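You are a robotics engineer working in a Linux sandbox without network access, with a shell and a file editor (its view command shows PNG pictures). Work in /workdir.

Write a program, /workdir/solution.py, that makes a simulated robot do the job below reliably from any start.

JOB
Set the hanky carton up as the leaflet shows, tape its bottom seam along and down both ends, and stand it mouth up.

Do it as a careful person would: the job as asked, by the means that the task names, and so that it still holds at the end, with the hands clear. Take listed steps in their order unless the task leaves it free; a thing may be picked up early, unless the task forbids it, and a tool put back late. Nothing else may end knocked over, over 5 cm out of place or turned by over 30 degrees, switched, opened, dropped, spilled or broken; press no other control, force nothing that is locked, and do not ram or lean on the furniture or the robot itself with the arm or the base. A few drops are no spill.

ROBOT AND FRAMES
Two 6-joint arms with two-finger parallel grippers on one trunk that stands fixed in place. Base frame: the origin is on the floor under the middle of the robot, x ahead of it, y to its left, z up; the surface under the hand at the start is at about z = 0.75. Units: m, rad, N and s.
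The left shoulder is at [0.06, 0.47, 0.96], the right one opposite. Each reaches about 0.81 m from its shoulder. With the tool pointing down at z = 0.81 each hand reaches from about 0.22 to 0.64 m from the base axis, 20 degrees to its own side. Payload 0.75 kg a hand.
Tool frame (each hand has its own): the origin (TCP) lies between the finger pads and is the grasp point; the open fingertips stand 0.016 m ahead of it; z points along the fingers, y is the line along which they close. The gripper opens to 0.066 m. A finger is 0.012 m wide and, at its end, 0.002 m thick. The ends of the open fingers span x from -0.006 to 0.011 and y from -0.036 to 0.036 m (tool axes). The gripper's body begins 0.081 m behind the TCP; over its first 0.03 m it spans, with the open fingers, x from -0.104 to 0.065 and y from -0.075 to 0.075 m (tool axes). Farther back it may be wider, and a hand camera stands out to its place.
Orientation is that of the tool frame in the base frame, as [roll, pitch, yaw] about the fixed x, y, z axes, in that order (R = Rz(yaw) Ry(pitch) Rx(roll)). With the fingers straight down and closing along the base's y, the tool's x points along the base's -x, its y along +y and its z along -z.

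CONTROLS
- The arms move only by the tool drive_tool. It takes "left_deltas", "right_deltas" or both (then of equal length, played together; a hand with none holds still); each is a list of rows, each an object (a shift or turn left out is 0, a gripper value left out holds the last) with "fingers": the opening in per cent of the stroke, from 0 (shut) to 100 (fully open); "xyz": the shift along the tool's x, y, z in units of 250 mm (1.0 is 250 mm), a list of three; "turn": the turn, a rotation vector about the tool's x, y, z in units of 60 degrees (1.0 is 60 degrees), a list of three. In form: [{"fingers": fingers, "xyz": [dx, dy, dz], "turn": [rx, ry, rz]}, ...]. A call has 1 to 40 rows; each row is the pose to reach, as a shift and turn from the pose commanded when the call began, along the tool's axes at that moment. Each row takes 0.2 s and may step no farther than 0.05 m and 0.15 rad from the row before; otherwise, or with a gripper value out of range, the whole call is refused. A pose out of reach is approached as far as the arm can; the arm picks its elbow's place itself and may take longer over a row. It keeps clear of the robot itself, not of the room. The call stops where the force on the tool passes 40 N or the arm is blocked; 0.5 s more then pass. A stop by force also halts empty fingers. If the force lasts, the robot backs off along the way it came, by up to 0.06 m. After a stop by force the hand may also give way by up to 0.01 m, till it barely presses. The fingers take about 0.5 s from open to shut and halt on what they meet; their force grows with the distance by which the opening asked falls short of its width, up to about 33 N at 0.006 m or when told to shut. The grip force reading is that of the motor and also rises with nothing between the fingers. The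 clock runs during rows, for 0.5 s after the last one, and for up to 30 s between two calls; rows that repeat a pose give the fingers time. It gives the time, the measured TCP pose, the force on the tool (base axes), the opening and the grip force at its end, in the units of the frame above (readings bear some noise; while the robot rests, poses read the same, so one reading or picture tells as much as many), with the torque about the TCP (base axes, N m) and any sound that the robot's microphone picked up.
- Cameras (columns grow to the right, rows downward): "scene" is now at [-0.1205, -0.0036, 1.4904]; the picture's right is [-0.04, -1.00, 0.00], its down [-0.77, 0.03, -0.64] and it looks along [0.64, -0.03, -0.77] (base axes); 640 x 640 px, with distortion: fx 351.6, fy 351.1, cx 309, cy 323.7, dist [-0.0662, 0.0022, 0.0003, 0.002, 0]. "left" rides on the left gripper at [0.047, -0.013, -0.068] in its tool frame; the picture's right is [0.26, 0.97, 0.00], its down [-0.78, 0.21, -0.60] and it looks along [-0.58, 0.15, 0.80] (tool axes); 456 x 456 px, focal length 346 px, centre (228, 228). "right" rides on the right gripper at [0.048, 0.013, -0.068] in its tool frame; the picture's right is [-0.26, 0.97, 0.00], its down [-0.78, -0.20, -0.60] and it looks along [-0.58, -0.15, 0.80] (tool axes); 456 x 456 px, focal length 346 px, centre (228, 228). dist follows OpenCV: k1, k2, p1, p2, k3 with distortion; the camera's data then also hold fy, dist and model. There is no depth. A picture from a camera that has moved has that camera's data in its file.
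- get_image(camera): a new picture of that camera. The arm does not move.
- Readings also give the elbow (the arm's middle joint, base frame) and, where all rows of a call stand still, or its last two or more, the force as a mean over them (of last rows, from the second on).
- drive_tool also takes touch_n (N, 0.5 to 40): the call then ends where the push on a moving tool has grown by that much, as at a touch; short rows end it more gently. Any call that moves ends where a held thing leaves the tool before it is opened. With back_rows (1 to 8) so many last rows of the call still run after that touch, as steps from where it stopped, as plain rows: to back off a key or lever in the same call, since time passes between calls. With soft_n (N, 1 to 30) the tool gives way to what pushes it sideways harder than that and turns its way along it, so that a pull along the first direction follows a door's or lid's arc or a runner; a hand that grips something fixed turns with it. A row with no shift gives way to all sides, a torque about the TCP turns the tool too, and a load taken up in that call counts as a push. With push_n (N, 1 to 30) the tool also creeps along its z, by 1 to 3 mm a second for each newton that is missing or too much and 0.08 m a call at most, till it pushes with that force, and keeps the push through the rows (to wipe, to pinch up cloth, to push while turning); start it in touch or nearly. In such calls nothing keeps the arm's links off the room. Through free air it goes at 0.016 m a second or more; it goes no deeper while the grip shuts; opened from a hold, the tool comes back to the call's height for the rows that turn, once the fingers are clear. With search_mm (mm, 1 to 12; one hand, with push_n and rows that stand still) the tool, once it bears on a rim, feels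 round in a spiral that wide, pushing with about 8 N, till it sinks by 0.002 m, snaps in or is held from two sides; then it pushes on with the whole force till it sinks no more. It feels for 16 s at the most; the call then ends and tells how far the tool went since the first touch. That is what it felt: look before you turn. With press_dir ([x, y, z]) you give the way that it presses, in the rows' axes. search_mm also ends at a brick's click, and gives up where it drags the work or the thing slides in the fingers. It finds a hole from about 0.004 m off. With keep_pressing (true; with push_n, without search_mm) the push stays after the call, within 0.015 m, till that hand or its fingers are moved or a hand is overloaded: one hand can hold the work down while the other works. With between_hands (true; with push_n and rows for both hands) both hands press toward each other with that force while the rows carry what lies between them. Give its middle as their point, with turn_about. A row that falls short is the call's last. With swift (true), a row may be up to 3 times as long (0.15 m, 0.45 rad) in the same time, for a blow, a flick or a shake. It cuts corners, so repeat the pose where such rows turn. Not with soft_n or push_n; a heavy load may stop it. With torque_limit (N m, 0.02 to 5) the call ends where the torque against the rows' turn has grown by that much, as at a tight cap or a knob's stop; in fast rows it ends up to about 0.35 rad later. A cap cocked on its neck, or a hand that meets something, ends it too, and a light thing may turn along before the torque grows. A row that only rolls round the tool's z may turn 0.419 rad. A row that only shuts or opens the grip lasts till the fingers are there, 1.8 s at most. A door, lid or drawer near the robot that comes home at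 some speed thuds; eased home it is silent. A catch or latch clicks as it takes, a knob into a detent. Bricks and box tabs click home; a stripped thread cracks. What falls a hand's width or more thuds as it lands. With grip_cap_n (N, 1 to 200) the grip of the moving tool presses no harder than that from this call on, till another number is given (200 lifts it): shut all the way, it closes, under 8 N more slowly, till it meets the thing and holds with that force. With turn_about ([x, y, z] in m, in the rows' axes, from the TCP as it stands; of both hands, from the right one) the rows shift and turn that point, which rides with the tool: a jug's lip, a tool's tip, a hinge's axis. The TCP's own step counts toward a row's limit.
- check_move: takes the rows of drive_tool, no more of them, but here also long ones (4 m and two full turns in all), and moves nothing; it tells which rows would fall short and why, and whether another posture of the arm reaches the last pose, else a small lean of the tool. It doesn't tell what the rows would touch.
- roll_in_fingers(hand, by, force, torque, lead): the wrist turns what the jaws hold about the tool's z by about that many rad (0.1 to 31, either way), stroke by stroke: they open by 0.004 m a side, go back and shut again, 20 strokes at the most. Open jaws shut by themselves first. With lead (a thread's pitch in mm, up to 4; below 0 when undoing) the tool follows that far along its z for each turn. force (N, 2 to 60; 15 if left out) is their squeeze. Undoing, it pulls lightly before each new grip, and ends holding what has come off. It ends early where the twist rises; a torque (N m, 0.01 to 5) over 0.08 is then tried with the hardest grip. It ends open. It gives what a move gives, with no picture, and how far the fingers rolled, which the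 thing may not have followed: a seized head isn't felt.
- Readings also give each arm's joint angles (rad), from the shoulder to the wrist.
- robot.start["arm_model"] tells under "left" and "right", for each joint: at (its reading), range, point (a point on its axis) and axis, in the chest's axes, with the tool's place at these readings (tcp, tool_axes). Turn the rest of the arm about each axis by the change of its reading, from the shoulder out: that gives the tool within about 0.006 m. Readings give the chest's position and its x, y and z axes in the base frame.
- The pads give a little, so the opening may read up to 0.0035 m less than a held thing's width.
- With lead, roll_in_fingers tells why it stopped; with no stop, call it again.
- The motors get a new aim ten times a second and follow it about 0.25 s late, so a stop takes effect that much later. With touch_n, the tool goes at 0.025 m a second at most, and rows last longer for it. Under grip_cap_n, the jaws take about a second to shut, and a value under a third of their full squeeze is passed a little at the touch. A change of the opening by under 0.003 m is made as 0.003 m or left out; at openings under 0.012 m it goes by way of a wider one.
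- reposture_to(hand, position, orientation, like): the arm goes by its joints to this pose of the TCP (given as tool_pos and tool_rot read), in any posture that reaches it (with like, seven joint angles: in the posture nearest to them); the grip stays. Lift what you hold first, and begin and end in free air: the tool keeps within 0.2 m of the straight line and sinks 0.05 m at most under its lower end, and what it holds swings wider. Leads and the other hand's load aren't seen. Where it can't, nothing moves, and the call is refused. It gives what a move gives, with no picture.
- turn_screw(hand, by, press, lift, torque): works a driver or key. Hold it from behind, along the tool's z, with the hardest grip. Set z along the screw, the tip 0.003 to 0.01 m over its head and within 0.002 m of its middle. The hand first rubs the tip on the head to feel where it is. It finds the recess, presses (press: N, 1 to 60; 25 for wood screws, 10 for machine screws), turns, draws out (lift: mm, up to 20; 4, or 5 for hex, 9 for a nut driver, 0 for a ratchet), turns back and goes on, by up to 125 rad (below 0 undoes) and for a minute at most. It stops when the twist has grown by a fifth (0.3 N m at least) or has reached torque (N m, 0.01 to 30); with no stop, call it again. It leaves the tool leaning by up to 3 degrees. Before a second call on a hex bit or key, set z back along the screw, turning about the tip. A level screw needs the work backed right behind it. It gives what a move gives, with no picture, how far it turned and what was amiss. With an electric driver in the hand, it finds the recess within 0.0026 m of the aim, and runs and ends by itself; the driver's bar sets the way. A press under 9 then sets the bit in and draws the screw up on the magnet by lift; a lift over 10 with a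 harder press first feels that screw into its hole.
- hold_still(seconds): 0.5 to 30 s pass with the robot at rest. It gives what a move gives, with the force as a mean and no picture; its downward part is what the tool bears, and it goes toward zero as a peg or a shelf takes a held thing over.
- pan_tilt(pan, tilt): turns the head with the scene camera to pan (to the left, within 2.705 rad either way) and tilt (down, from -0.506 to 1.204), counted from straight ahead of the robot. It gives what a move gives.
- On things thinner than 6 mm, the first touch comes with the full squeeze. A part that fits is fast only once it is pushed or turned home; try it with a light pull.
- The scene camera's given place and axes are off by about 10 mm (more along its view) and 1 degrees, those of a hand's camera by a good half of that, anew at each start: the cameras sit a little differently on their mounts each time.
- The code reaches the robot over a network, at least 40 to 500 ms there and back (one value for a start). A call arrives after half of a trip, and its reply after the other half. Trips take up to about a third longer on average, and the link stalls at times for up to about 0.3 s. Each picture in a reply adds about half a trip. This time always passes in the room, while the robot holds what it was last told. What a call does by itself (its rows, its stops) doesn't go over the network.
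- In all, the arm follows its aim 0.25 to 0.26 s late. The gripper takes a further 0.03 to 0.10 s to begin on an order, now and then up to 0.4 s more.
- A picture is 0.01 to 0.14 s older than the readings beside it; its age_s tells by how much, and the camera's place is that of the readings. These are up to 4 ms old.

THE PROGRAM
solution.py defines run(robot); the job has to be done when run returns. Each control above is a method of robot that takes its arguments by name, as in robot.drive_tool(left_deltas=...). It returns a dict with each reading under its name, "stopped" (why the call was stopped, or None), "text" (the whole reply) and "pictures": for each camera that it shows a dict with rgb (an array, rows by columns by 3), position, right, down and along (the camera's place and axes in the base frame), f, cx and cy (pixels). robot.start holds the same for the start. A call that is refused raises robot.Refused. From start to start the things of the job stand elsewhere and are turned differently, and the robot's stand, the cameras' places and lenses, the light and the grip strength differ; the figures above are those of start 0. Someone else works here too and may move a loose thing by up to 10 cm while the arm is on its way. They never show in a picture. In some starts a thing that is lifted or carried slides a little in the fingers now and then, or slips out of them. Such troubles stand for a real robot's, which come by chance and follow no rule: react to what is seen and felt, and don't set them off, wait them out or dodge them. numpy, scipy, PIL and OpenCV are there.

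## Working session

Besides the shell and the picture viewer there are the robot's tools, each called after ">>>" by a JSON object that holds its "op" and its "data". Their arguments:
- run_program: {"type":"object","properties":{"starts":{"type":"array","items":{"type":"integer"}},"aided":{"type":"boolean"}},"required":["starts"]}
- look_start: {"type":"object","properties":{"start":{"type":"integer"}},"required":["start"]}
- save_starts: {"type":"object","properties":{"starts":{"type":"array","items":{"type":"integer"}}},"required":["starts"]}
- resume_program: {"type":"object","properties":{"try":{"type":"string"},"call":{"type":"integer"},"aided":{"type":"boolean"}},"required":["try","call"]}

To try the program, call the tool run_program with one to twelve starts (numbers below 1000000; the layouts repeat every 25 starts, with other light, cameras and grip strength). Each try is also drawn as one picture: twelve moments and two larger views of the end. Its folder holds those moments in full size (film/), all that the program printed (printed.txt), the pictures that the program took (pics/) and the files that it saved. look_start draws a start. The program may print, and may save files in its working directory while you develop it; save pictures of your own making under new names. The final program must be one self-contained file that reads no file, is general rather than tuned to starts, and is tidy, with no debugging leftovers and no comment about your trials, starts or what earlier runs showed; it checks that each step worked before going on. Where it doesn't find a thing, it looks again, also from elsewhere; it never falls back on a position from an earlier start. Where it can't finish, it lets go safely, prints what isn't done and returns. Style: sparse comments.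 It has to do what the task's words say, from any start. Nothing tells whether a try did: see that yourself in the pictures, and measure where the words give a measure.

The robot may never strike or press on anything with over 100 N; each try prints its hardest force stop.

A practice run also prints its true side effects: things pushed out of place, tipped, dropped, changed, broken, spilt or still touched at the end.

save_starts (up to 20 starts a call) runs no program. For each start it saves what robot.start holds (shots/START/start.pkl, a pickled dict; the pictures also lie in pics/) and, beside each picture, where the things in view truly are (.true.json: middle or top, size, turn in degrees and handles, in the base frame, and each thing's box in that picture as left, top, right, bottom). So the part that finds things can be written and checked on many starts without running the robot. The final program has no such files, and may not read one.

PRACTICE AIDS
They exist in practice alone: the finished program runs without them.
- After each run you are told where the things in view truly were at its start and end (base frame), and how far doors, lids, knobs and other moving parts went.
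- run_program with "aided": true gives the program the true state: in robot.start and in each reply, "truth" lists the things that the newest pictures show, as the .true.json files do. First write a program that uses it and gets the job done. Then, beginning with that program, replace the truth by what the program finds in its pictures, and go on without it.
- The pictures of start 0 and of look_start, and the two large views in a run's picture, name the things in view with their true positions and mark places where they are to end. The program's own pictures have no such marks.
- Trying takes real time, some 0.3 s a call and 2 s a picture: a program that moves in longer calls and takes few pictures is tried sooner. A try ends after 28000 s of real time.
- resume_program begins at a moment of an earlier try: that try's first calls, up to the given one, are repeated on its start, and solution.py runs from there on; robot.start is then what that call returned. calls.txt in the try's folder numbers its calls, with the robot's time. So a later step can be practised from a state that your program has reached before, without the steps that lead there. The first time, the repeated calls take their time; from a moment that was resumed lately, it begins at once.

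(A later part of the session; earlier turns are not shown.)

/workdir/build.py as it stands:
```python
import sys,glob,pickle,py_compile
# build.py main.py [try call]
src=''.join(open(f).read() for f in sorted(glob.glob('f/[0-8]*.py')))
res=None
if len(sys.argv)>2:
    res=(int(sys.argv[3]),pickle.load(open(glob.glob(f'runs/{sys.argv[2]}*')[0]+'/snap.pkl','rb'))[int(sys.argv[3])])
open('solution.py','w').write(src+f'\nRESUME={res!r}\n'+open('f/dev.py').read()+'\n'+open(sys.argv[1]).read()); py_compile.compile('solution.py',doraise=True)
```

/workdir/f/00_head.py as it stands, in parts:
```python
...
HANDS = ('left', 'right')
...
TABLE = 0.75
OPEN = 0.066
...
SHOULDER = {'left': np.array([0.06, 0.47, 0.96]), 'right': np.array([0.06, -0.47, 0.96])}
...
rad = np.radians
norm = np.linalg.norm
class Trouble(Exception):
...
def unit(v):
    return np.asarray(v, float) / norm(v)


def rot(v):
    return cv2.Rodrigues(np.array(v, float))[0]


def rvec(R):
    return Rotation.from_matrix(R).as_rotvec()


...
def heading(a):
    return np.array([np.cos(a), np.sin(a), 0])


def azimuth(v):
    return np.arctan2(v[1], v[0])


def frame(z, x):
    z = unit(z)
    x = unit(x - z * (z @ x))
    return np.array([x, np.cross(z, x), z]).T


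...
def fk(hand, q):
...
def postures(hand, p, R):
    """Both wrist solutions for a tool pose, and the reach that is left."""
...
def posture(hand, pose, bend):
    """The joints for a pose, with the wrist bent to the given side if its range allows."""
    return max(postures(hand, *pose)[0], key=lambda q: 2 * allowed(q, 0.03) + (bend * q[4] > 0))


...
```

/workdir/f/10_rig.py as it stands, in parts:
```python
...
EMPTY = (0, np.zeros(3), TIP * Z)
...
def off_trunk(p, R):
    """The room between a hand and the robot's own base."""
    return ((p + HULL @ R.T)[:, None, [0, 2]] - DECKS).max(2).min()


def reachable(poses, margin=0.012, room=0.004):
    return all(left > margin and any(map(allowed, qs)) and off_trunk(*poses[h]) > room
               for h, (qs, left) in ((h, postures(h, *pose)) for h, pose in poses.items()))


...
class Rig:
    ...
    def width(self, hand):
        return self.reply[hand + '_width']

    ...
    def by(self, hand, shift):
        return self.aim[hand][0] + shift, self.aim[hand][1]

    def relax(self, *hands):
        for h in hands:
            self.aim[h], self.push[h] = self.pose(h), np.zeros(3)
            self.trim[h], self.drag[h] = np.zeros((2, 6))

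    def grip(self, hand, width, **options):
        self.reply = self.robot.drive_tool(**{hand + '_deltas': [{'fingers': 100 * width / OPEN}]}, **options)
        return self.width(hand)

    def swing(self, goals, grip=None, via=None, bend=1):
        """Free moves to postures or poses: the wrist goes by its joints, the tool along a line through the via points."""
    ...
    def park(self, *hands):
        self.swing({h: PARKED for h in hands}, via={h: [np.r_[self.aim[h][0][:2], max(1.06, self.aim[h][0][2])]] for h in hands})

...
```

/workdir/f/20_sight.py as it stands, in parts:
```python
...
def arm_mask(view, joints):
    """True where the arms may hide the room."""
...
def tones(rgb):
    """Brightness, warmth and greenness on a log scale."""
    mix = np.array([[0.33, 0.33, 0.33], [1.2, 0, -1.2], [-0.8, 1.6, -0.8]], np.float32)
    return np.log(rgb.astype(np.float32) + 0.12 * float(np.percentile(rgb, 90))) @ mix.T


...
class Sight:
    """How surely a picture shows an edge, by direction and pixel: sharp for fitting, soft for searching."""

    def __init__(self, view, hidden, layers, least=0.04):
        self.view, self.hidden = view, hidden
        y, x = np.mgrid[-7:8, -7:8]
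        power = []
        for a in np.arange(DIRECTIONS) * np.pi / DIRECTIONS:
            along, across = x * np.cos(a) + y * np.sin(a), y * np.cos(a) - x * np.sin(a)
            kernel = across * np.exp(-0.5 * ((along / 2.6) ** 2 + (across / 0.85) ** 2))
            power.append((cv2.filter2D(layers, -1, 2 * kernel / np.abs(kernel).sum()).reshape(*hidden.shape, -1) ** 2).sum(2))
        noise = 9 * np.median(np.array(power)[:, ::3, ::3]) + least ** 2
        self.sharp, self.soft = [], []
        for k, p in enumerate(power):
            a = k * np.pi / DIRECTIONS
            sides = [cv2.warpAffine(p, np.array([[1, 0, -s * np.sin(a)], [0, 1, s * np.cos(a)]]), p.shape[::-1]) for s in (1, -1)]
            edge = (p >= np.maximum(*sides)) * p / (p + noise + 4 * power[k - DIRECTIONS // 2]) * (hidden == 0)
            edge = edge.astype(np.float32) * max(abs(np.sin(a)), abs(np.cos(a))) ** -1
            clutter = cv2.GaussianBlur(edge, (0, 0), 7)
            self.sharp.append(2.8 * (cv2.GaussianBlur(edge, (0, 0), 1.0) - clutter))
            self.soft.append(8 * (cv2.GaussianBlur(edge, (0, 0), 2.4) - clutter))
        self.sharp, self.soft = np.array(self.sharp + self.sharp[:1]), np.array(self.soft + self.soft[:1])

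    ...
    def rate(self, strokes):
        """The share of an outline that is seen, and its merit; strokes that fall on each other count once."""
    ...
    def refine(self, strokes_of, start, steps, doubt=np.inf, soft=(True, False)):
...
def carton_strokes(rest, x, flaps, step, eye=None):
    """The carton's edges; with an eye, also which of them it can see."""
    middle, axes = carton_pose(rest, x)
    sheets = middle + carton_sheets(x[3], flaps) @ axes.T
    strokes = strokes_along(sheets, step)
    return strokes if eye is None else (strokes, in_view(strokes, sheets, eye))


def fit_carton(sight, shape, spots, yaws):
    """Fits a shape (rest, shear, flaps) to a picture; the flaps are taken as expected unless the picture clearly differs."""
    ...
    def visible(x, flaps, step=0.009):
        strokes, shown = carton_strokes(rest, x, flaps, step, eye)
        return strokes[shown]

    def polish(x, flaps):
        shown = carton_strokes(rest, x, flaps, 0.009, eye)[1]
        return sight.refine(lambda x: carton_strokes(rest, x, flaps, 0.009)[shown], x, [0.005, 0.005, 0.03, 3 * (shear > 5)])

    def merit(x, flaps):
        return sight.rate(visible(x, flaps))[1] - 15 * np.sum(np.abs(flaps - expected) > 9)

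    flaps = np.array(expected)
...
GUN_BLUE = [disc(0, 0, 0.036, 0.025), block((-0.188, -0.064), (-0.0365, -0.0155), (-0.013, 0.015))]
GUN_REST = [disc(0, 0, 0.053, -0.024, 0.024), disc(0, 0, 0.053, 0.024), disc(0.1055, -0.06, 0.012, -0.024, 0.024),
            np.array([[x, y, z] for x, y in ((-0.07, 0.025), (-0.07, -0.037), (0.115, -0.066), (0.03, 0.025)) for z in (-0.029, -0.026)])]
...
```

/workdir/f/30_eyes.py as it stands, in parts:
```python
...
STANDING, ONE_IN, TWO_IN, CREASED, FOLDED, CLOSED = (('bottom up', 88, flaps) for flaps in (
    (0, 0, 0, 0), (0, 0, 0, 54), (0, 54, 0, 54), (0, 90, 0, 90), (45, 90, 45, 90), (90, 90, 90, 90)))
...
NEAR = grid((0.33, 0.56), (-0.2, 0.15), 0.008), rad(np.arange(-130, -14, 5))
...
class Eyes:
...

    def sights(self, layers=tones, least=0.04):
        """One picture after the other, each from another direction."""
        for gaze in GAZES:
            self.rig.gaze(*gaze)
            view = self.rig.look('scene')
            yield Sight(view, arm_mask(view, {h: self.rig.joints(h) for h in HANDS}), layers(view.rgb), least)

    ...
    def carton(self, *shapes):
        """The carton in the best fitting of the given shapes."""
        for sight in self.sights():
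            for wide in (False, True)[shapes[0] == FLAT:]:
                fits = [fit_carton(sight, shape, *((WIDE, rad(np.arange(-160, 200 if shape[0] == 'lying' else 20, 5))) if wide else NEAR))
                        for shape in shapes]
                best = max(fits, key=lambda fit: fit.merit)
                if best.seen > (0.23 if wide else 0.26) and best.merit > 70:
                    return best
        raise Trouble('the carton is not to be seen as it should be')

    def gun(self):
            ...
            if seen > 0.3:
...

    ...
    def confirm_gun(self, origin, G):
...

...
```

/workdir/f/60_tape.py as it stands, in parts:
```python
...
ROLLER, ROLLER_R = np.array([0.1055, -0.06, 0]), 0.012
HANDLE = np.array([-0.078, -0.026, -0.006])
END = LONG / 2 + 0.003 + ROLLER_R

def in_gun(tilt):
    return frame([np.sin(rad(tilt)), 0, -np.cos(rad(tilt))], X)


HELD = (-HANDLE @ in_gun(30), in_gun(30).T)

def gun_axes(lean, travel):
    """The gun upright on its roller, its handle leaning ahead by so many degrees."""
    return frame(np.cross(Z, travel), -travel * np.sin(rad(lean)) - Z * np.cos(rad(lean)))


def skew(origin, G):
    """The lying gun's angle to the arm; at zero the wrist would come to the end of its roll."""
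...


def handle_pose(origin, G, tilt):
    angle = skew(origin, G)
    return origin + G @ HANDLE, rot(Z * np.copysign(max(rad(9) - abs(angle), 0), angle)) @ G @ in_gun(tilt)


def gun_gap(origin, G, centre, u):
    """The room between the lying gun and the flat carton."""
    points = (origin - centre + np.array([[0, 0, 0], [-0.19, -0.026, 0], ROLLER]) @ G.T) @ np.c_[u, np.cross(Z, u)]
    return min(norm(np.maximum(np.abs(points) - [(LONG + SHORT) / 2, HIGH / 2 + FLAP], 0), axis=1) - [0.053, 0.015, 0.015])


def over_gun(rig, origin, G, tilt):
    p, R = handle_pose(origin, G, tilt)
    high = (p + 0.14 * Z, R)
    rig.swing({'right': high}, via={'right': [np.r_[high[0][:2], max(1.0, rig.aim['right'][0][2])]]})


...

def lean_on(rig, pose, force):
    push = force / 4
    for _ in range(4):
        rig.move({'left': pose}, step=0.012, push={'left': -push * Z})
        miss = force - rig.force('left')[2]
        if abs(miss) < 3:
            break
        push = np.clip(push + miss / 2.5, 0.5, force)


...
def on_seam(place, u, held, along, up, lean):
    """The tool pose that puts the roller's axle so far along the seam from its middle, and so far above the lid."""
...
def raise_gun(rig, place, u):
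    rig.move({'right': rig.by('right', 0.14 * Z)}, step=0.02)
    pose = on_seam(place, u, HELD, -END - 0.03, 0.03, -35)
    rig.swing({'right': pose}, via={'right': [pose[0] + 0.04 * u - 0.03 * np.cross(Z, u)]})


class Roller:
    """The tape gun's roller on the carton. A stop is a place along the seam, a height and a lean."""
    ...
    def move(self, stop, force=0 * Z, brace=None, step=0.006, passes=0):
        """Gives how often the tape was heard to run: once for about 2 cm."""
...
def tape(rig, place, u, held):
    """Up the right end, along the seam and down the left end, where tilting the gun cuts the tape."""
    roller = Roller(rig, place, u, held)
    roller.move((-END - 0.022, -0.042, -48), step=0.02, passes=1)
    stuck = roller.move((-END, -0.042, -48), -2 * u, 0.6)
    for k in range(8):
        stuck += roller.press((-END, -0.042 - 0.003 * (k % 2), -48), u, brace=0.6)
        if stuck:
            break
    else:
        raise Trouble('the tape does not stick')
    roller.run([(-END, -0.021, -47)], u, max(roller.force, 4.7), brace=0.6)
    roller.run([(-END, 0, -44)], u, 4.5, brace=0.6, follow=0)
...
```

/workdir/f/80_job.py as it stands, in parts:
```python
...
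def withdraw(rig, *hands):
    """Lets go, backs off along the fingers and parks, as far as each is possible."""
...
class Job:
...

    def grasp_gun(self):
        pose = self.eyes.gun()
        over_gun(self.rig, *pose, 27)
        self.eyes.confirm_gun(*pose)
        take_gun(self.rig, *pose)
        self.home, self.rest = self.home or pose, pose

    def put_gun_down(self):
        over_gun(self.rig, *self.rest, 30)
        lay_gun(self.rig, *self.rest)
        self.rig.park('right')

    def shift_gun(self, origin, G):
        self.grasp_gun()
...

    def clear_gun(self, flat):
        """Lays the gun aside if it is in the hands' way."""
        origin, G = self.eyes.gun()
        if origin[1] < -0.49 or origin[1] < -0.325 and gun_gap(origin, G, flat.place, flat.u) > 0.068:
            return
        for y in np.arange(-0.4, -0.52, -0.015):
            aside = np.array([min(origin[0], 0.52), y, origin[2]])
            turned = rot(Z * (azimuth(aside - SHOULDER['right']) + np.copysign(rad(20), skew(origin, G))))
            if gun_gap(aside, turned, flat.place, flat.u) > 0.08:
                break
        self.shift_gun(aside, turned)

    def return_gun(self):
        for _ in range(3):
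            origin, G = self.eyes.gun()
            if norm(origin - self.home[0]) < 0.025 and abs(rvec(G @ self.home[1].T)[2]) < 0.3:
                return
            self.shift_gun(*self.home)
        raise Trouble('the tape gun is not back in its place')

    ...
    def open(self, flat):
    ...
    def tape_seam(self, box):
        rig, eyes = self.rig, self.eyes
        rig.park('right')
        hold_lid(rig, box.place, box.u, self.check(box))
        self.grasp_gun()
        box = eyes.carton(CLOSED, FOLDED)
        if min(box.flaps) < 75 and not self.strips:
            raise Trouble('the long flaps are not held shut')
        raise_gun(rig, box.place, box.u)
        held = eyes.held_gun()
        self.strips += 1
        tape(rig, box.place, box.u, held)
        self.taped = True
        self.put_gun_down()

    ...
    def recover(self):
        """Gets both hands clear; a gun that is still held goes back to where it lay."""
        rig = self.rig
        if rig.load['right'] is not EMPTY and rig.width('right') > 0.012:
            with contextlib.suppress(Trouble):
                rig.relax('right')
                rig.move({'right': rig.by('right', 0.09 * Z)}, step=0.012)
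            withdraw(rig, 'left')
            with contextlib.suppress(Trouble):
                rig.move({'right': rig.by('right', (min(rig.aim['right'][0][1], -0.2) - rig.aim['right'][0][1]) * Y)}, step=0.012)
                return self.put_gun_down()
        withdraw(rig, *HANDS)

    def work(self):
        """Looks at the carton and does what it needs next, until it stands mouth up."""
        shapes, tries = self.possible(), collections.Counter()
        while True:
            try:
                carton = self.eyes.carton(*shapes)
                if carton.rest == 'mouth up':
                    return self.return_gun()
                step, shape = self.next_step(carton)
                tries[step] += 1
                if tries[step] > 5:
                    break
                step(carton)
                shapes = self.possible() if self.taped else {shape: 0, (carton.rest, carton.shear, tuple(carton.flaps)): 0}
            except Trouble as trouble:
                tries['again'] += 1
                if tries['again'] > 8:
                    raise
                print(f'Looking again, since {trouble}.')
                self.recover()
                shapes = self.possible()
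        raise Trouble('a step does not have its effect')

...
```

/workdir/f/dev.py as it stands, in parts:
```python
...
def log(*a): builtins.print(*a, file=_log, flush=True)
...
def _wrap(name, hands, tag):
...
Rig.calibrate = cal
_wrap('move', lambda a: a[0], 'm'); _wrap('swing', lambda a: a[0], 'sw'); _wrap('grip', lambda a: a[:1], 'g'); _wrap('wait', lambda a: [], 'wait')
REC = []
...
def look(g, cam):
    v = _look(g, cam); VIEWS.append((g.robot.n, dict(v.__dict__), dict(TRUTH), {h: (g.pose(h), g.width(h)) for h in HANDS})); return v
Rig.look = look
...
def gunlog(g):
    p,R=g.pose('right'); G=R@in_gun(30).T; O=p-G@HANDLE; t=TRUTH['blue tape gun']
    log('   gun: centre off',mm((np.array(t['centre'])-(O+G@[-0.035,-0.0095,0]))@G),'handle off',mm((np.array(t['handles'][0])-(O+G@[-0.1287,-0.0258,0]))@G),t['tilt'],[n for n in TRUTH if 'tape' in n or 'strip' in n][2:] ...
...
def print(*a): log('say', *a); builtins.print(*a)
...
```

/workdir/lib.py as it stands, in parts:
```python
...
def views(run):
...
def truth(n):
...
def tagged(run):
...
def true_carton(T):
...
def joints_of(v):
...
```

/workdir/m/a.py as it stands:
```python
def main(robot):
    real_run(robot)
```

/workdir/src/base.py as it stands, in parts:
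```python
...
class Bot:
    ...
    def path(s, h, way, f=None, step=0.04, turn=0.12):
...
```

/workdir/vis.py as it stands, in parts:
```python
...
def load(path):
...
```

```bash
cd /workdir; python3 - <<'E'
s=open('f/20_sight.py').read()
s=s.replace("""        return sight.refine(lambda x: carton_strokes(rest, x, flaps, 0.009)[shown], x, [0.005, 0.005, 0.03, 3 * (shear > 5)])

    def merit(x, flaps):
        return sight.rate(visible(x, flaps))[1] - 15 * np.sum(np.abs(flaps - expected) > 9)
""","""        steps = [0.005, 0.005, 0.03, 3 * (shear > 5)]
        return sight.refine(lambda x: carton_strokes(rest, x, flaps, 0.009)[shown], x, steps, np.array([99, 99, 99, 1.4]))

    def merit(x, flaps):
        return sight.rate(visible(x, flaps))[1] - 15 * np.sum(np.abs(flaps - expected) > 9) - ((x[3] - shear) / 4) ** 2
""")
s=s.replace("def __init__(self, view, hidden, layers, least=0.04):","def __init__(self, view, hidden, layers, least=0.03):")
open('f/20_sight.py','w').write(s)
s=open('f/60_tape.py').read()
old=s[s.index("def handle_pose"):s.index("def gun_gap")]
new='''def handle_pose(origin, G, dip=0, up=0):
    """The tool on the lying gun's handle; a dip raises the handle by that angle while the nose stays on the table."""
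    angle, turn = skew(origin, G), rot(G[:, 1] * rad(dip))
    up = up + ((turn - np.eye(3)) @ G @ (HANDLE - NOSE))[2]
    return origin + G @ HANDLE + up * Z, turn @ rot(Z * np.copysign(max(rad(9) - abs(angle), 0), angle)) @ G @ HELD[1].T


'''
s=s.replace(old,new)
s=s.replace("HANDLE = np.array([-0.078, -0.026, -0.006])","HANDLE, NOSE = np.array([[-0.078, -0.026, -0.006], [0.118, -0.06, -0.029]])")
open('f/60_tape.py','w').write(s)
E
cat > t3.py <<'E'
from lib import *
for run,n in (('074_start27',None),('074_start31',76),('076_start107',116)):
    V=[v for v in tagged(run) if v.tag=='carton']; v=next(v for v in V if v.H['right'][1]<0.006 and v.T['hanky carton back wall']['now']<100)
    s=Sight(v,arm_mask(v,joints_of(v)),tones(v.rgb)); c=true_carton(v.T)
    f=fit_carton(s,('bottom up',85,(0,0,0,0)),*NEAR); print(run,v.n,f.shear,(f.place-c[0])[:2],c[3],f.merit)
for n in range(25):
    t=truth(n).get('blue tape gun')
    if not t: continue
    G=rot(Z*rad(t['yaw'])); O=np.array(t['centre'])+G@[0.035,0.0095,0]
    Q=[posture('right',handle_pose(O,G,d),1) for d in (0,20,40,65)]
    print(n,O[:2],round(np.degrees(skew(O,G))),'q6',np.array(Q)[:,5].round(2),'q5',np.array(Q)[:,4].round(1),'left',round(postures('right',*handle_pose(O,G,65,0.04))[1],3))
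E
python3 t3.py
```

```text
074_start27 98 85.83393249486724 [ 0.006 -0.004] 86.1 176.08822305906318
074_start31 76 86.0701680924097 [ 0.004 -0.004] 86.9 181.96685153004734
076_start107 116 80.91588692253458 [ 0.001 -0.017] 86.9 97.78992080688805
0 [ 0.496 -0.27 ] -14 q6 [-1.03 -2.82 -2.93 -2.95] q5 [0.2 0.7 1.3 1.9] left 0.065
1 [ 0.495 -0.52 ] -15 q6 [-0.63 -2.79 -2.93 -2.95] q5 [0.2 0.6 1.2 1.8] left 0.104
2 [ 0.498 -0.425] -4 q6 [-0.47 -2.88 -2.97 -3.01] q5 [0.2 0.6 1.2 1.9] left 0.097
3 [ 0.512 -0.478] -22 q6 [-0.9  -2.64 -2.82 -2.86] q5 [0.3 0.7 1.2 1.8] left 0.094
4 [ 0.474 -0.275] -27 q6 [-1.   -2.53 -2.75 -2.79] q5 [0.3 0.7 1.2 1.8] left 0.092
5 [ 0.551 -0.407] 2 q6 [1.2  2.88 2.97 3.01] q5 [0.1 0.7 1.3 2. ] left 0.044
6 [ 0.499 -0.338] -7 q6 [-0.62 -2.91 -2.99 -3.01] q5 [0.1 0.7 1.3 1.9] left 0.081
7 [ 0.419 -0.26 ] -50 q6 [-0.9  -2.02 -2.4  -2.54] q5 [0.5 0.7 1.2 1.6] left 0.143
8 [ 0.496 -0.348] -6 q6 [-0.56 -2.91 -2.99 -3.01] q5 [0.2 0.6 1.3 1.9] left 0.087
9 [ 0.485 -0.303] -7 q6 [-0.6  -2.92 -3.   -3.02] q5 [0.2 0.7 1.3 1.9] left 0.084
10 [ 0.449 -0.45 ] -9 q6 [-0.22 -2.92 -3.01 -3.04] q5 [0.3 0.6 1.2 1.7] left 0.147
11 [ 0.449 -0.291] -42 q6 [-0.93 -2.19 -2.52 -2.62] q5 [0.4 0.7 1.2 1.7] left 0.127
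12 [ 0.525 -0.326] -17 q6 [-1.16 -2.76 -2.88 -2.9 ] q5 [0.2 0.7 1.3 1.9] left 0.06
13 [ 0.556 -0.512] -5 q6 [-1.22 -2.91 -2.98 -3.01] q5 [0.1 0.7 1.3 2. ] left 0.043
14 [ 0.576 -0.206] -24 q6 [-1.87 -2.64 -2.76 -2.66] q5 [0.3 0.9 1.5 2.4] left -0.025
15 [ 0.505 -0.291] -8 q6 [-0.88 -2.93 -3.   -3.01] q5 [0.1 0.7 1.3 1.9] left 0.062
16 [ 0.474 -0.475] 5 q6 [0.33 2.89 2.98 3.01] q5 [0.2 0.6 1.2 1.8] left 0.119
17 [ 0.575 -0.45 ] -21 q6 [-1.46 -2.69 -2.83 -2.83] q5 [0.2 0.8 1.4 2. ] left 0.034
18 [ 0.58  -0.441] -17 q6 [-1.54 -2.77 -2.88 -2.88] q5 [0.2 0.8 1.4 2.1] left 0.027
19 [ 0.537 -0.508] 26 q6 [1.3  2.55 2.74 2.76] q5 [0.3 0.7 1.3 1.9] left 0.053
20 [ 0.506 -0.441] -36 q6 [-1.   -2.33 -2.61 -2.68] q5 [0.4 0.7 1.2 1.8] left 0.106
21 [ 0.476 -0.441] -5 q6 [-0.33 -2.89 -2.98 -3.01] q5 [0.2 0.6 1.2 1.8] left 0.12
22 [ 0.483 -0.325] 2 q6 [0.53 2.86 2.96 3.  ] q5 [0.2 0.6 1.3 1.9] left 0.089
24 [ 0.454 -0.403] -19 q6 [-0.48 -2.69 -2.87 -2.92] q5 [0.3 0.6 1.2 1.7] left 0.141
```

```bash
cd /workdir; python3 - <<'E'
s=open('f/60_tape.py').read()
old=s[s.index("def handle_pose"):s.index("def gun_gap")]
new='''def handle_pose(origin, G, dip=0, up=0):
    """The tool on the lying gun's handle; a dip raises the handle by that angle while the nose stays on the table."""
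    angle, least, turn = skew(origin, G), rad(9 + dip / 4), rot(G[:, 1] * rad(dip))
    yaw = rot(Z * ((min(angle, -least) if angle < rad(5) else max(angle, least)) - angle))
    up = up + ((turn - np.eye(3)) @ G @ (HANDLE - NOSE))[2]
    return origin + G @ HANDLE + up * Z - dip / 60 * max(origin[0] - 0.5, 0) * X, yaw @ turn @ G @ HELD[1].T


'''
s=s.replace(old,new)
open('f/60_tape.py','w').write(s)
E
cat > t3.py <<'E'
from lib import *
class R(Rig):
    def __init__(s,q): s.q=q; s.aim={'right':fk('right',q)[:2]}; s.trim={}
    def joints(s,h): return s.q
    def pose(s,h): return s.aim[h]
    def drive(s,paths,grip=None): s.path=paths['right']; s.aim['right']=s.path[-1]; s.q=posture('right',s.path[-1],1)
place=np.array([0.41,-0.085,TABLE]); u=heading(azimuth(place-SHOULDER['right'])-rad(87))
GP=np.vstack(GUN_BLUE+GUN_REST)
for n in (0,1,5,7,10,13,14,16,19,20):
    t=truth(n).get('blue tape gun')
    G=rot(Z*rad(t['yaw'])); O=np.array(t['centre'])+G@[0.035,0.0095,0]
    Q=np.array([posture('right',handle_pose(O,G,d),1) for d in (0,5,10,15,20,30,45,60)])
    r=R(posture('right',handle_pose(O,G,60,0.04),1)); pose=on_seam(place,u,HELD,-END-0.03,0.03,-35)
    r.swing({'right':pose},via={'right':[pose[0]+0.04*u-0.03*np.cross(Z,u)]})
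    gz=np.array([(Rm@HELD[1])[2,2] for p,Rm in r.path]); W=np.array([p+(HELD[0]+GP@HELD[1].T)@Rm.T for p,Rm in r.path])
    loc=(W-place)@np.c_[u,np.cross(Z,u),Z]; gap=norm(np.maximum(np.abs(loc-[0,0,0.09])-[0.11,0.075,0.095],0),axis=-1).min()
    print(n,O[:2],round(np.degrees(skew(O,G))),'q6',Q[:,5].round(1),'q5',Q[-1,4].round(2),'left',round(postures('right',*handle_pose(O,G,60,0.04))[1],3),'gz',gz[::max(1,len(gz)//6)].round(1),len(gz),'minz',W[...,2].min().round(3),'maxx',W[...,0].max().round(2),'gap',gap.round(3))
E
python3 t3.py
```

```text
0 [ 0.496 -0.27 ] -14 q6 [-1.  -2.2 -2.6 -2.7 -2.8 -2.9 -2.9 -2.8] q5 1.78 left 0.082 gz [ 0.5  0.6  0.6  0.5  0.3  0.2  0.  -0. ] 23 minz 0.802 maxx 0.71 gap 0.026
1 [ 0.495 -0.52 ] -15 q6 [-0.6 -1.8 -2.5 -2.7 -2.8 -2.9 -2.9 -2.8] q5 1.69 left 0.121 gz [0.5 0.6 0.5 0.3 0.2 0.  0. ] 19 minz 0.804 maxx 0.7 gap 0.037
5 [ 0.551 -0.407] 2 q6 [-1.2 -2.4 -2.7 -2.8 -2.8 -2.8 -2.8 -2.8] q5 1.71 left 0.111 gz [ 0.5  0.6  0.5  0.4  0.2  0.1 -0. ] 21 minz 0.803 maxx 0.71 gap 0.037
7 [ 0.419 -0.26 ] -50 q6 [-0.9 -1.2 -1.6 -1.8 -2.  -2.3 -2.4 -2.5] q5 1.56 left 0.152 gz [ 0.5  0.5  0.5  0.4  0.2  0.1 -0. ] 20 minz 0.799 maxx 0.69 gap 0.006
10 [ 0.449 -0.45 ] -9 q6 [-0.2 -1.2 -2.5 -2.7 -2.8 -2.9 -2.9 -2.9] q5 1.62 left 0.164 gz [ 0.5  0.6  0.5  0.4  0.2  0.1 -0. ] 20 minz 0.803 maxx 0.7 gap 0.037
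13 [ 0.556 -0.512] -5 q6 [-1.2 -2.4 -2.7 -2.8 -2.8 -2.9 -2.9 -2.8] q5 1.71 left 0.114 gz [0.5 0.6 0.5 0.3 0.1 0.  0. ] 19 minz 0.804 maxx 0.7 gap 0.037
14 [ 0.576 -0.206] -24 q6 [-1.9 -2.2 -2.4 -2.5 -2.6 -2.7 -2.7 -2.7] q5 1.85 left 0.052 gz [ 0.5  0.6  0.5  0.4  0.3  0.2  0.  -0. ] 23 minz 0.801 maxx 0.71 gap 0.0
16 [ 0.474 -0.475] 5 q6 [0.3 1.7 2.6 2.7 2.8 2.9 2.9 2.8] q5 1.66 left 0.137 gz [0.6 0.8 1.  0.9 0.7 0.4 0. ] 31 minz 0.8 maxx 0.72 gap 0.037
19 [ 0.537 -0.508] 26 q6 [1.3 1.9 2.2 2.4 2.5 2.7 2.8 2.8] q5 1.73 left 0.1 gz [0.5 0.8 0.9 1.  0.8 0.5 0.1] 33 minz 0.798 maxx 0.72 gap 0.037
20 [ 0.506 -0.441] -36 q6 [-1.  -1.5 -1.9 -2.2 -2.3 -2.5 -2.6 -2.7] q5 1.66 left 0.123 gz [0.5 0.5 0.5 0.3 0.1 0.  0. ] 19 minz 0.803 maxx 0.7 gap 0.037
```

```bash
cd /workdir; cat > t3.py <<'E'
from lib import *
for x,y in ((0.41,-0.085),(0.40,-0.09),(0.45,-0.085),(0.44,-0.09)):
  place=np.array([x,y,TABLE]); u=heading(azimuth(place-SHOULDER['right'])-rad(87))
  for d in (-5,0,5,10,15,20):
    T=in_gun(30+d); held=(-HANDLE@T,T.T)
    P=[on_seam(place,u,held,*s) for s in ((-END-0.022,-0.042,-48),(-END,0,-44),(END+0.03,-0.054,64),(END+0.03,-0.054,36))]
    print(x,y,d,[round(postures('right',*p)[1],3) for p in P],[round(off_trunk(*p),3) for p in P],[bool(any(map(allowed,postures('right',*p)[0]))) for p in P])
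E
python3 t3.py; grep -h "see held" -B3 runs/076_start103/log.txt | head -1
```

```text
0.41 -0.085 -5 [np.float64(0.078), np.float64(0.089), np.float64(0.111), np.float64(0.151)] [np.float64(0.337), np.float64(0.311), np.float64(0.098), np.float64(0.181)] [True, True, True, True]
0.41 -0.085 0 [np.float64(0.062), np.float64(0.073), np.float64(0.095), np.float64(0.136)] [np.float64(0.35), np.float64(0.323), np.float64(0.101), np.float64(0.187)] [True, True, True, True]
0.41 -0.085 5 [np.float64(0.046), np.float64(0.057), np.float64(0.078), np.float64(0.12)] [np.float64(0.36), np.float64(0.336), np.float64(0.104), np.float64(0.187)] [True, True, True, True]
0.41 -0.085 10 [np.float64(0.03), np.float64(0.04), np.float64(0.061), np.float64(0.103)] [np.float64(0.366), np.float64(0.342), np.float64(0.107), np.float64(0.186)] [True, True, True, True]
0.41 -0.085 15 [np.float64(0.014), np.float64(0.024), np.float64(0.044), np.float64(0.086)] [np.float64(0.372), np.float64(0.347), np.float64(0.11), np.float64(0.185)] [True, True, True, True]
0.41 -0.085 20 [np.float64(-0.003), np.float64(0.007), np.float64(0.027), np.float64(0.069)] [np.float64(0.378), np.float64(0.354), np.float64(0.112), np.float64(0.185)] [False, True, True, True]
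0.4 -0.09 -5 [np.float64(0.085), np.float64(0.097), np.float64(0.118), np.float64(0.159)] [np.float64(0.329), np.float64(0.303), np.float64(0.098), np.float64(0.181)] [True, True, True, True]
0.4 -0.09 0 [np.float64(0.07), np.float64(0.081), np.float64(0.102), np.float64(0.143)] [np.float64(0.343), np.float64(0.316), np.float64(0.101), np.float64(0.187)] [True, True, True, True]
0.4 -0.09 5 [np.float64(0.054), np.float64(0.064), np.float64(0.085), np.float64(0.127)] [np.float64(0.352), np.float64(0.328), np.float64(0.104), np.float64(0.187)] [True, True, True, True]
0.4 -0.09 10 [np.float64(0.037), np.float64(0.048), np.float64(0.068), np.float64(0.11)] [np.float64(0.358), np.float64(0.333), np.float64(0.107), np.float64(0.186)] [True, True, True, True]
0.4 -0.09 15 [np.float64(0.021), np.float64(0.031), np.float64(0.05), np.float64(0.093)] [np.float64(0.364), np.float64(0.339), np.float64(0.11), np.float64(0.185)] [True, True, True, True]
0.4 -0.09 20 [np.float64(0.005), np.float64(0.014), np.float64(0.033), np.float64(0.076)] [np.float64(0.37), np.float64(0.346), np.float64(0.112), np.float64(0.185)] [True, True, True, True]
0.45 -0.085 -5 [np.float64(0.058), np.float64(0.07), np.float64(0.093), np.float64(0.131)] [np.float64(0.357), np.float64(0.333), np.float64(0.098), np.float64(0.181)] [True, True, True, True]
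0.45 -0.085 0 [np.float64(0.043), np.float64(0.054), np.float64(0.076), np.float64(0.115)] [np.float64(0.37), np.float64(0.345), np.float64(0.101), np.float64(0.187)] [True, True, True, True]
0.45 -0.085 5 [np.float64(0.027), np.float64(0.037), np.float64(0.06), np.float64(0.099)] [np.float64(0.384), np.float64(0.358), np.float64(0.104), np.float64(0.187)] [True, True, True, True]
0.45 -0.085 10 [np.float64(0.011), np.float64(0.021), np.float64(0.043), np.float64(0.083)] [np.float64(0.391), np.float64(0.368), np.float64(0.107), np.float64(0.186)] [True, True, True, True]
0.45 -0.085 15 [np.float64(-0.006), np.float64(0.004), np.float64(0.026), np.float64(0.066)] [np.float64(0.397), np.float64(0.374), np.float64(0.11), np.float64(0.185)] [False, True, True, True]
0.45 -0.085 20 [np.float64(-0.022), np.float64(-0.013), np.float64(0.008), np.float64(0.049)] [np.float64(0.404), np.float64(0.38), np.float64(0.112), np.float64(0.185)] [False, False, True, True]
0.44 -0.09 -5 [np.float64(0.066), np.float64(0.077), np.float64(0.1), np.float64(0.139)] [np.float64(0.35), np.float64(0.325), np.float64(0.098), np.float64(0.181)] [True, True, True, True]
0.44 -0.09 0 [np.float64(0.051), np.float64(0.061), np.float64(0.084), np.float64(0.123)] [np.float64(0.363), np.float64(0.337), np.float64(0.101), np.float64(0.187)] [True, True, True, True]
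0.44 -0.09 5 [np.float64(0.035), np.float64(0.045), np.float64(0.067), np.float64(0.107)] [np.float64(0.377), np.float64(0.35), np.float64(0.104), np.float64(0.187)] [True, True, True, True]
0.44 -0.09 10 [np.float64(0.018), np.float64(0.028), np.float64(0.05), np.float64(0.091)] [np.float64(0.383), np.float64(0.36), np.float64(0.107), np.float64(0.186)] [True, True, True, True]
0.44 -0.09 15 [np.float64(0.002), np.float64(0.012), np.float64(0.033), np.float64(0.074)] [np.float64(0.389), np.float64(0.365), np.float64(0.11), np.float64(0.185)] [True, True, True, True]
0.44 -0.09 20 [np.float64(-0.015), np.float64(-0.005), np.float64(0.015), np.float64(0.057)] [np.float64(0.395), np.float64(0.372), np.float64(0.112), np.float64(0.185)] [False, False, True, True]
175 463s see bottom up [395 -95] -43 W89 [90 90 90 90] q0.50/267 d[6 -3] 1 W=89 bB=90 fB=90 lB=92 rB=91  (7s)
```

```bash
cd /workdir; python3 - <<'E'
s=open('f/60_tape.py').read()
old=s[s.index("def in_gun(tilt):"):s.index("def gun_axes")]
s=s.replace("\n\n"+old,"""GRASP = frame([np.sin(rad(26)), 0, -np.cos(rad(26))], X)
HELD = -HANDLE @ GRASP, GRASP.T
DIPS = (0, 3, 6, 9, 12, 15, 20, 26, 33, 40, 47, 54, 60)


""")
s=s.replace("yaw @ turn @ G @ HELD[1].T","yaw @ turn @ G @ GRASP")
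old=s[s.index("def over_gun"):s.index("def lean_on")]
new='''def over_gun(rig, origin, G, dip, up):
    p, R = handle_pose(origin, G, dip, up)
    rig.swing({'right': (p, R)}, via={'right': [np.r_[p[:2], max(1.0, p[2], rig.aim['right'][0][2])]]})


def take_gun(rig, origin, G):
    """Stands the gun on its nose before lifting it, since its weight would turn it in the fingers."""
    rig.move({'right': handle_pose(origin, G, 0, 0.04)}, OPEN, step=0.025)
    rig.move({'right': handle_pose(origin, G)}, step=0.02, passes=1)
    if not 0.017 < rig.grip('right', 0) < 0.028:
        raise Trouble("the tape gun's handle was missed")
    rig.load['right'] = (3.0, HELD[0], HELD[0] + HELD[1] @ ROLLER)
    rig.move({'right': [handle_pose(origin, G, dip) for dip in DIPS] + [handle_pose(origin, G, DIPS[-1], 0.09)]}, step=0.025)


def lay_gun(rig, origin, G):
    over_gun(rig, origin, G, DIPS[-1], 0.09)
    rig.move({'right': [handle_pose(origin, G, dip, 0.012) for dip in DIPS[::-1]]}, step=0.02)
    if rig.pose('right')[0][2] < rig.aim['right'][0][2] + 0.01:
        rig.move({'right': handle_pose(origin, G, 0, 0.002)}, step=0.005)
    rig.load['right'] = EMPTY
    rig.grip('right', OPEN)
    rig.move({'right': handle_pose(origin, G, 0, 0.14)}, step=0.02)
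    rig.park('right')


'''
s=s.replace(old,new)
s=s.replace("""    rig.move({'right': rig.by('right', 0.14 * Z)}, step=0.02)
    pose = on_seam""","""    pose = on_seam""")
s=s.replace("""    roller = Roller(rig, place, u, held)
    roller.move((-END - 0.022, -0.042, -48), step=0.02, passes=1)
""","""    roller, before = Roller(rig, place, u, held), (-END - 0.022, -0.042, -48)
    if not reachable({'right': on_seam(place, u, held, *before)}, 0.01):
        raise Trouble('the tape gun has turned in the hand')
    roller.move(before, step=0.02, passes=1)
""")
open('f/60_tape.py','w').write(s)

s=open('f/80_job.py').read()
old=s[s.index("    def grasp_gun(self):"):s.index("    def clear_gun")]
new='''    def grasp_gun(self):
        pose = self.eyes.gun()
        over_gun(self.rig, *pose, 0, 0.14)
        self.eyes.confirm_gun(*pose)
        self.home, self.rest = self.home or pose, pose
        take_gun(self.rig, *pose)

    def shift_gun(self, origin, G):
        self.grasp_gun()
        self.rest = origin, G
        lay_gun(self.rig, origin, G)

'''
s=s.replace(old,new)
s=s.replace("np.copysign(rad(20), skew(origin, G))","np.copysign(rad(20), skew(origin, G) - rad(5))")
s=s.replace("if norm(origin - self.home[0]) < 0.025 and abs(rvec(G @ self.home[1].T)[2]) < 0.3:","if norm(origin - self.home[0] + (G - self.home[1]) @ HANDLE) < 0.022 and abs(rvec(G @ self.home[1].T)[2]) < 0.35:")
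s=s.replace("""        self.taped = True
        self.put_gun_down()""","""        self.taped = True
        lay_gun(rig, *self.rest)""")
old=s[s.index("        rig = self.rig\n        if rig.load['right'] is not EMPTY"):s.index("    def work(self)")]
new='''        rig = self.rig
        for _ in range(3):
            if rig.load['right'] is EMPTY or rig.width('right') < 0.012:
                break
            rig.relax('right')
            with contextlib.suppress(Trouble):
                rig.move({'right': rig.by('right', 0.05 * Z + 0.07 * unit(SHOULDER['right'] - rig.aim['right'][0]))}, step=0.012)
                withdraw(rig, 'left')
                p, R = rig.aim['right']
                rig.move({'right': (np.array([p[0], min(p[1], -0.2), max(p[2], 1.08)]), R)}, step=0.012)
                lay_gun(rig, *self.rest)
        withdraw(rig, *HANDS)

'''
s=s.replace(old,new)
open('f/80_job.py','w').write(s)

s=open('f/30_eyes.py').read()
s=s.replace("def sights(self, layers=tones, least=0.04):","def sights(self, layers=tones, least=0.03):")
s=s.replace('''        """One picture after the other, each from another direction."""''','''        """Looks from one direction after the other; a few pictures are averaged against the grain."""''')
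s=s.replace("""            view = self.rig.look('scene')
            yield Sight(view, arm_mask(view, {h: self.rig.joints(h) for h in HANDS}), layers(view.rgb), least)""","""            views = [self.rig.look('scene') for _ in range(3)]
            hidden = arm_mask(views[0], {h: self.rig.joints(h) for h in HANDS})
            yield Sight(views[0], hidden, layers(np.mean([view.rgb for view in views], 0)), least)""")
s=s.replace("if best.seen > (0.23 if wide else 0.26) and best.merit > 70:","if best.seen > (0.22 if wide else 0.26) and best.merit > 55:")
open('f/30_eyes.py','w').write(s)
s=open('f/dev.py').read()
s=s.replace("in_gun(30).T","GRASP.T")
s=s.replace("_wrap('move'","def _dedupe():\n    pass\n_wrap('move'",0)
s=s.replace("VIEWS.append((g.robot.n, dict(v.__dict__), dict(TRUTH), {h: (g.pose(h), g.width(h)) for h in HANDS})); return v","VIEWS.append((g.robot.n, dict(v.__dict__), dict(TRUTH), {h: (g.pose(h), g.width(h)) for h in HANDS})); return v")
open('f/dev.py','w').write(s)
E
sed -n 1,30p f/60_tape.py; grep -n "put_gun_down\|in_gun" f/*.py; df -h /workdir | tail -1; du -sh runs
```

```text
# ---------------------------------------------------------------- taping

ROLLER, ROLLER_R = np.array([0.1055, -0.06, 0]), 0.012
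HANDLE, NOSE = np.array([[-0.078, -0.026, -0.006], [0.118, -0.06, -0.029]])
END = LONG / 2 + 0.003 + ROLLER_R
GRASP = frame([np.sin(rad(26)), 0, -np.cos(rad(26))], X)
HELD = -HANDLE @ GRASP, GRASP.T
DIPS = (0, 3, 6, 9, 12, 15, 20, 26, 33, 40, 47, 54, 60)


def gun_axes(lean, travel):
    """The gun upright on its roller, its handle leaning ahead by so many degrees."""
    return frame(np.cross(Z, travel), -travel * np.sin(rad(lean)) - Z * np.cos(rad(lean)))


def skew(origin, G):
    """The lying gun's angle to the arm; at zero the wrist would come to the end of its roll."""
    return wrap(azimuth(G[:, 0]) - azimuth(origin + G @ HANDLE - SHOULDER['right']))


def handle_pose(origin, G, dip=0, up=0):
    """The tool on the lying gun's handle; a dip raises the handle by that angle while the nose stays on the table."""
    angle, least, turn = skew(origin, G), rad(9 + dip / 4), rot(G[:, 1] * rad(dip))
    yaw = rot(Z * ((min(angle, -least) if angle < rad(5) else max(angle, least)) - angle))
    up = up + ((turn - np.eye(3)) @ G @ (HANDLE - NOSE))[2]
    return origin + G @ HANDLE + up * Z - dip / 60 * max(origin[0] - 0.5, 0) * X, yaw @ turn @ G @ GRASP


/dev/vda        252G  4.8G   77G   6% /
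3.2G	runs
```

```bash
cd /workdir; python3 - <<'E'
s=open('f/80_job.py').read()
s=s.replace("""        self.grasp_gun()
        box = eyes.carton(CLOSED, FOLDED)
        if min(box.flaps) < 75 and not self.strips:
            raise Trouble('the long flaps are not held shut')
""","""        box = eyes.carton(CLOSED, FOLDED)
        if min(box.flaps) < 75 and not self.strips:
            raise Trouble('the long flaps are not held shut')
        self.grasp_gun()
""")
open('f/80_job.py','w').write(s)
E
cat > R <<'E'
#!/bin/bash
# R run : one-glance report
for d in /workdir/runs/$1*; do echo "== $(basename $d): $(grep '^say step' $d/log.txt | cut -c10- | sed 's/fold_//; s/_seam//' | tr '\n' ' ') $(grep -o 'held \[.*\]' $d/log.txt | tr -s ' ' | tr '\n' ' ')"; grep -E '!!|ENDED|^say [LN]|FAILED' $d/log.txt | grep -v 'heard: \(rip[, ]*\)*\(snap\)\?$\|deck' | cut -c1-${2:-130} | head -${3:-12}; grep 'say contrast' $d/log.txt | awk 'NF<9' | cut -c14- | tr '\n' ' '; echo; grep -A22 Traceback $d/printed.txt; done
E
chmod +x R; python3 build.py m/a.py
```

```text
(no output)
```

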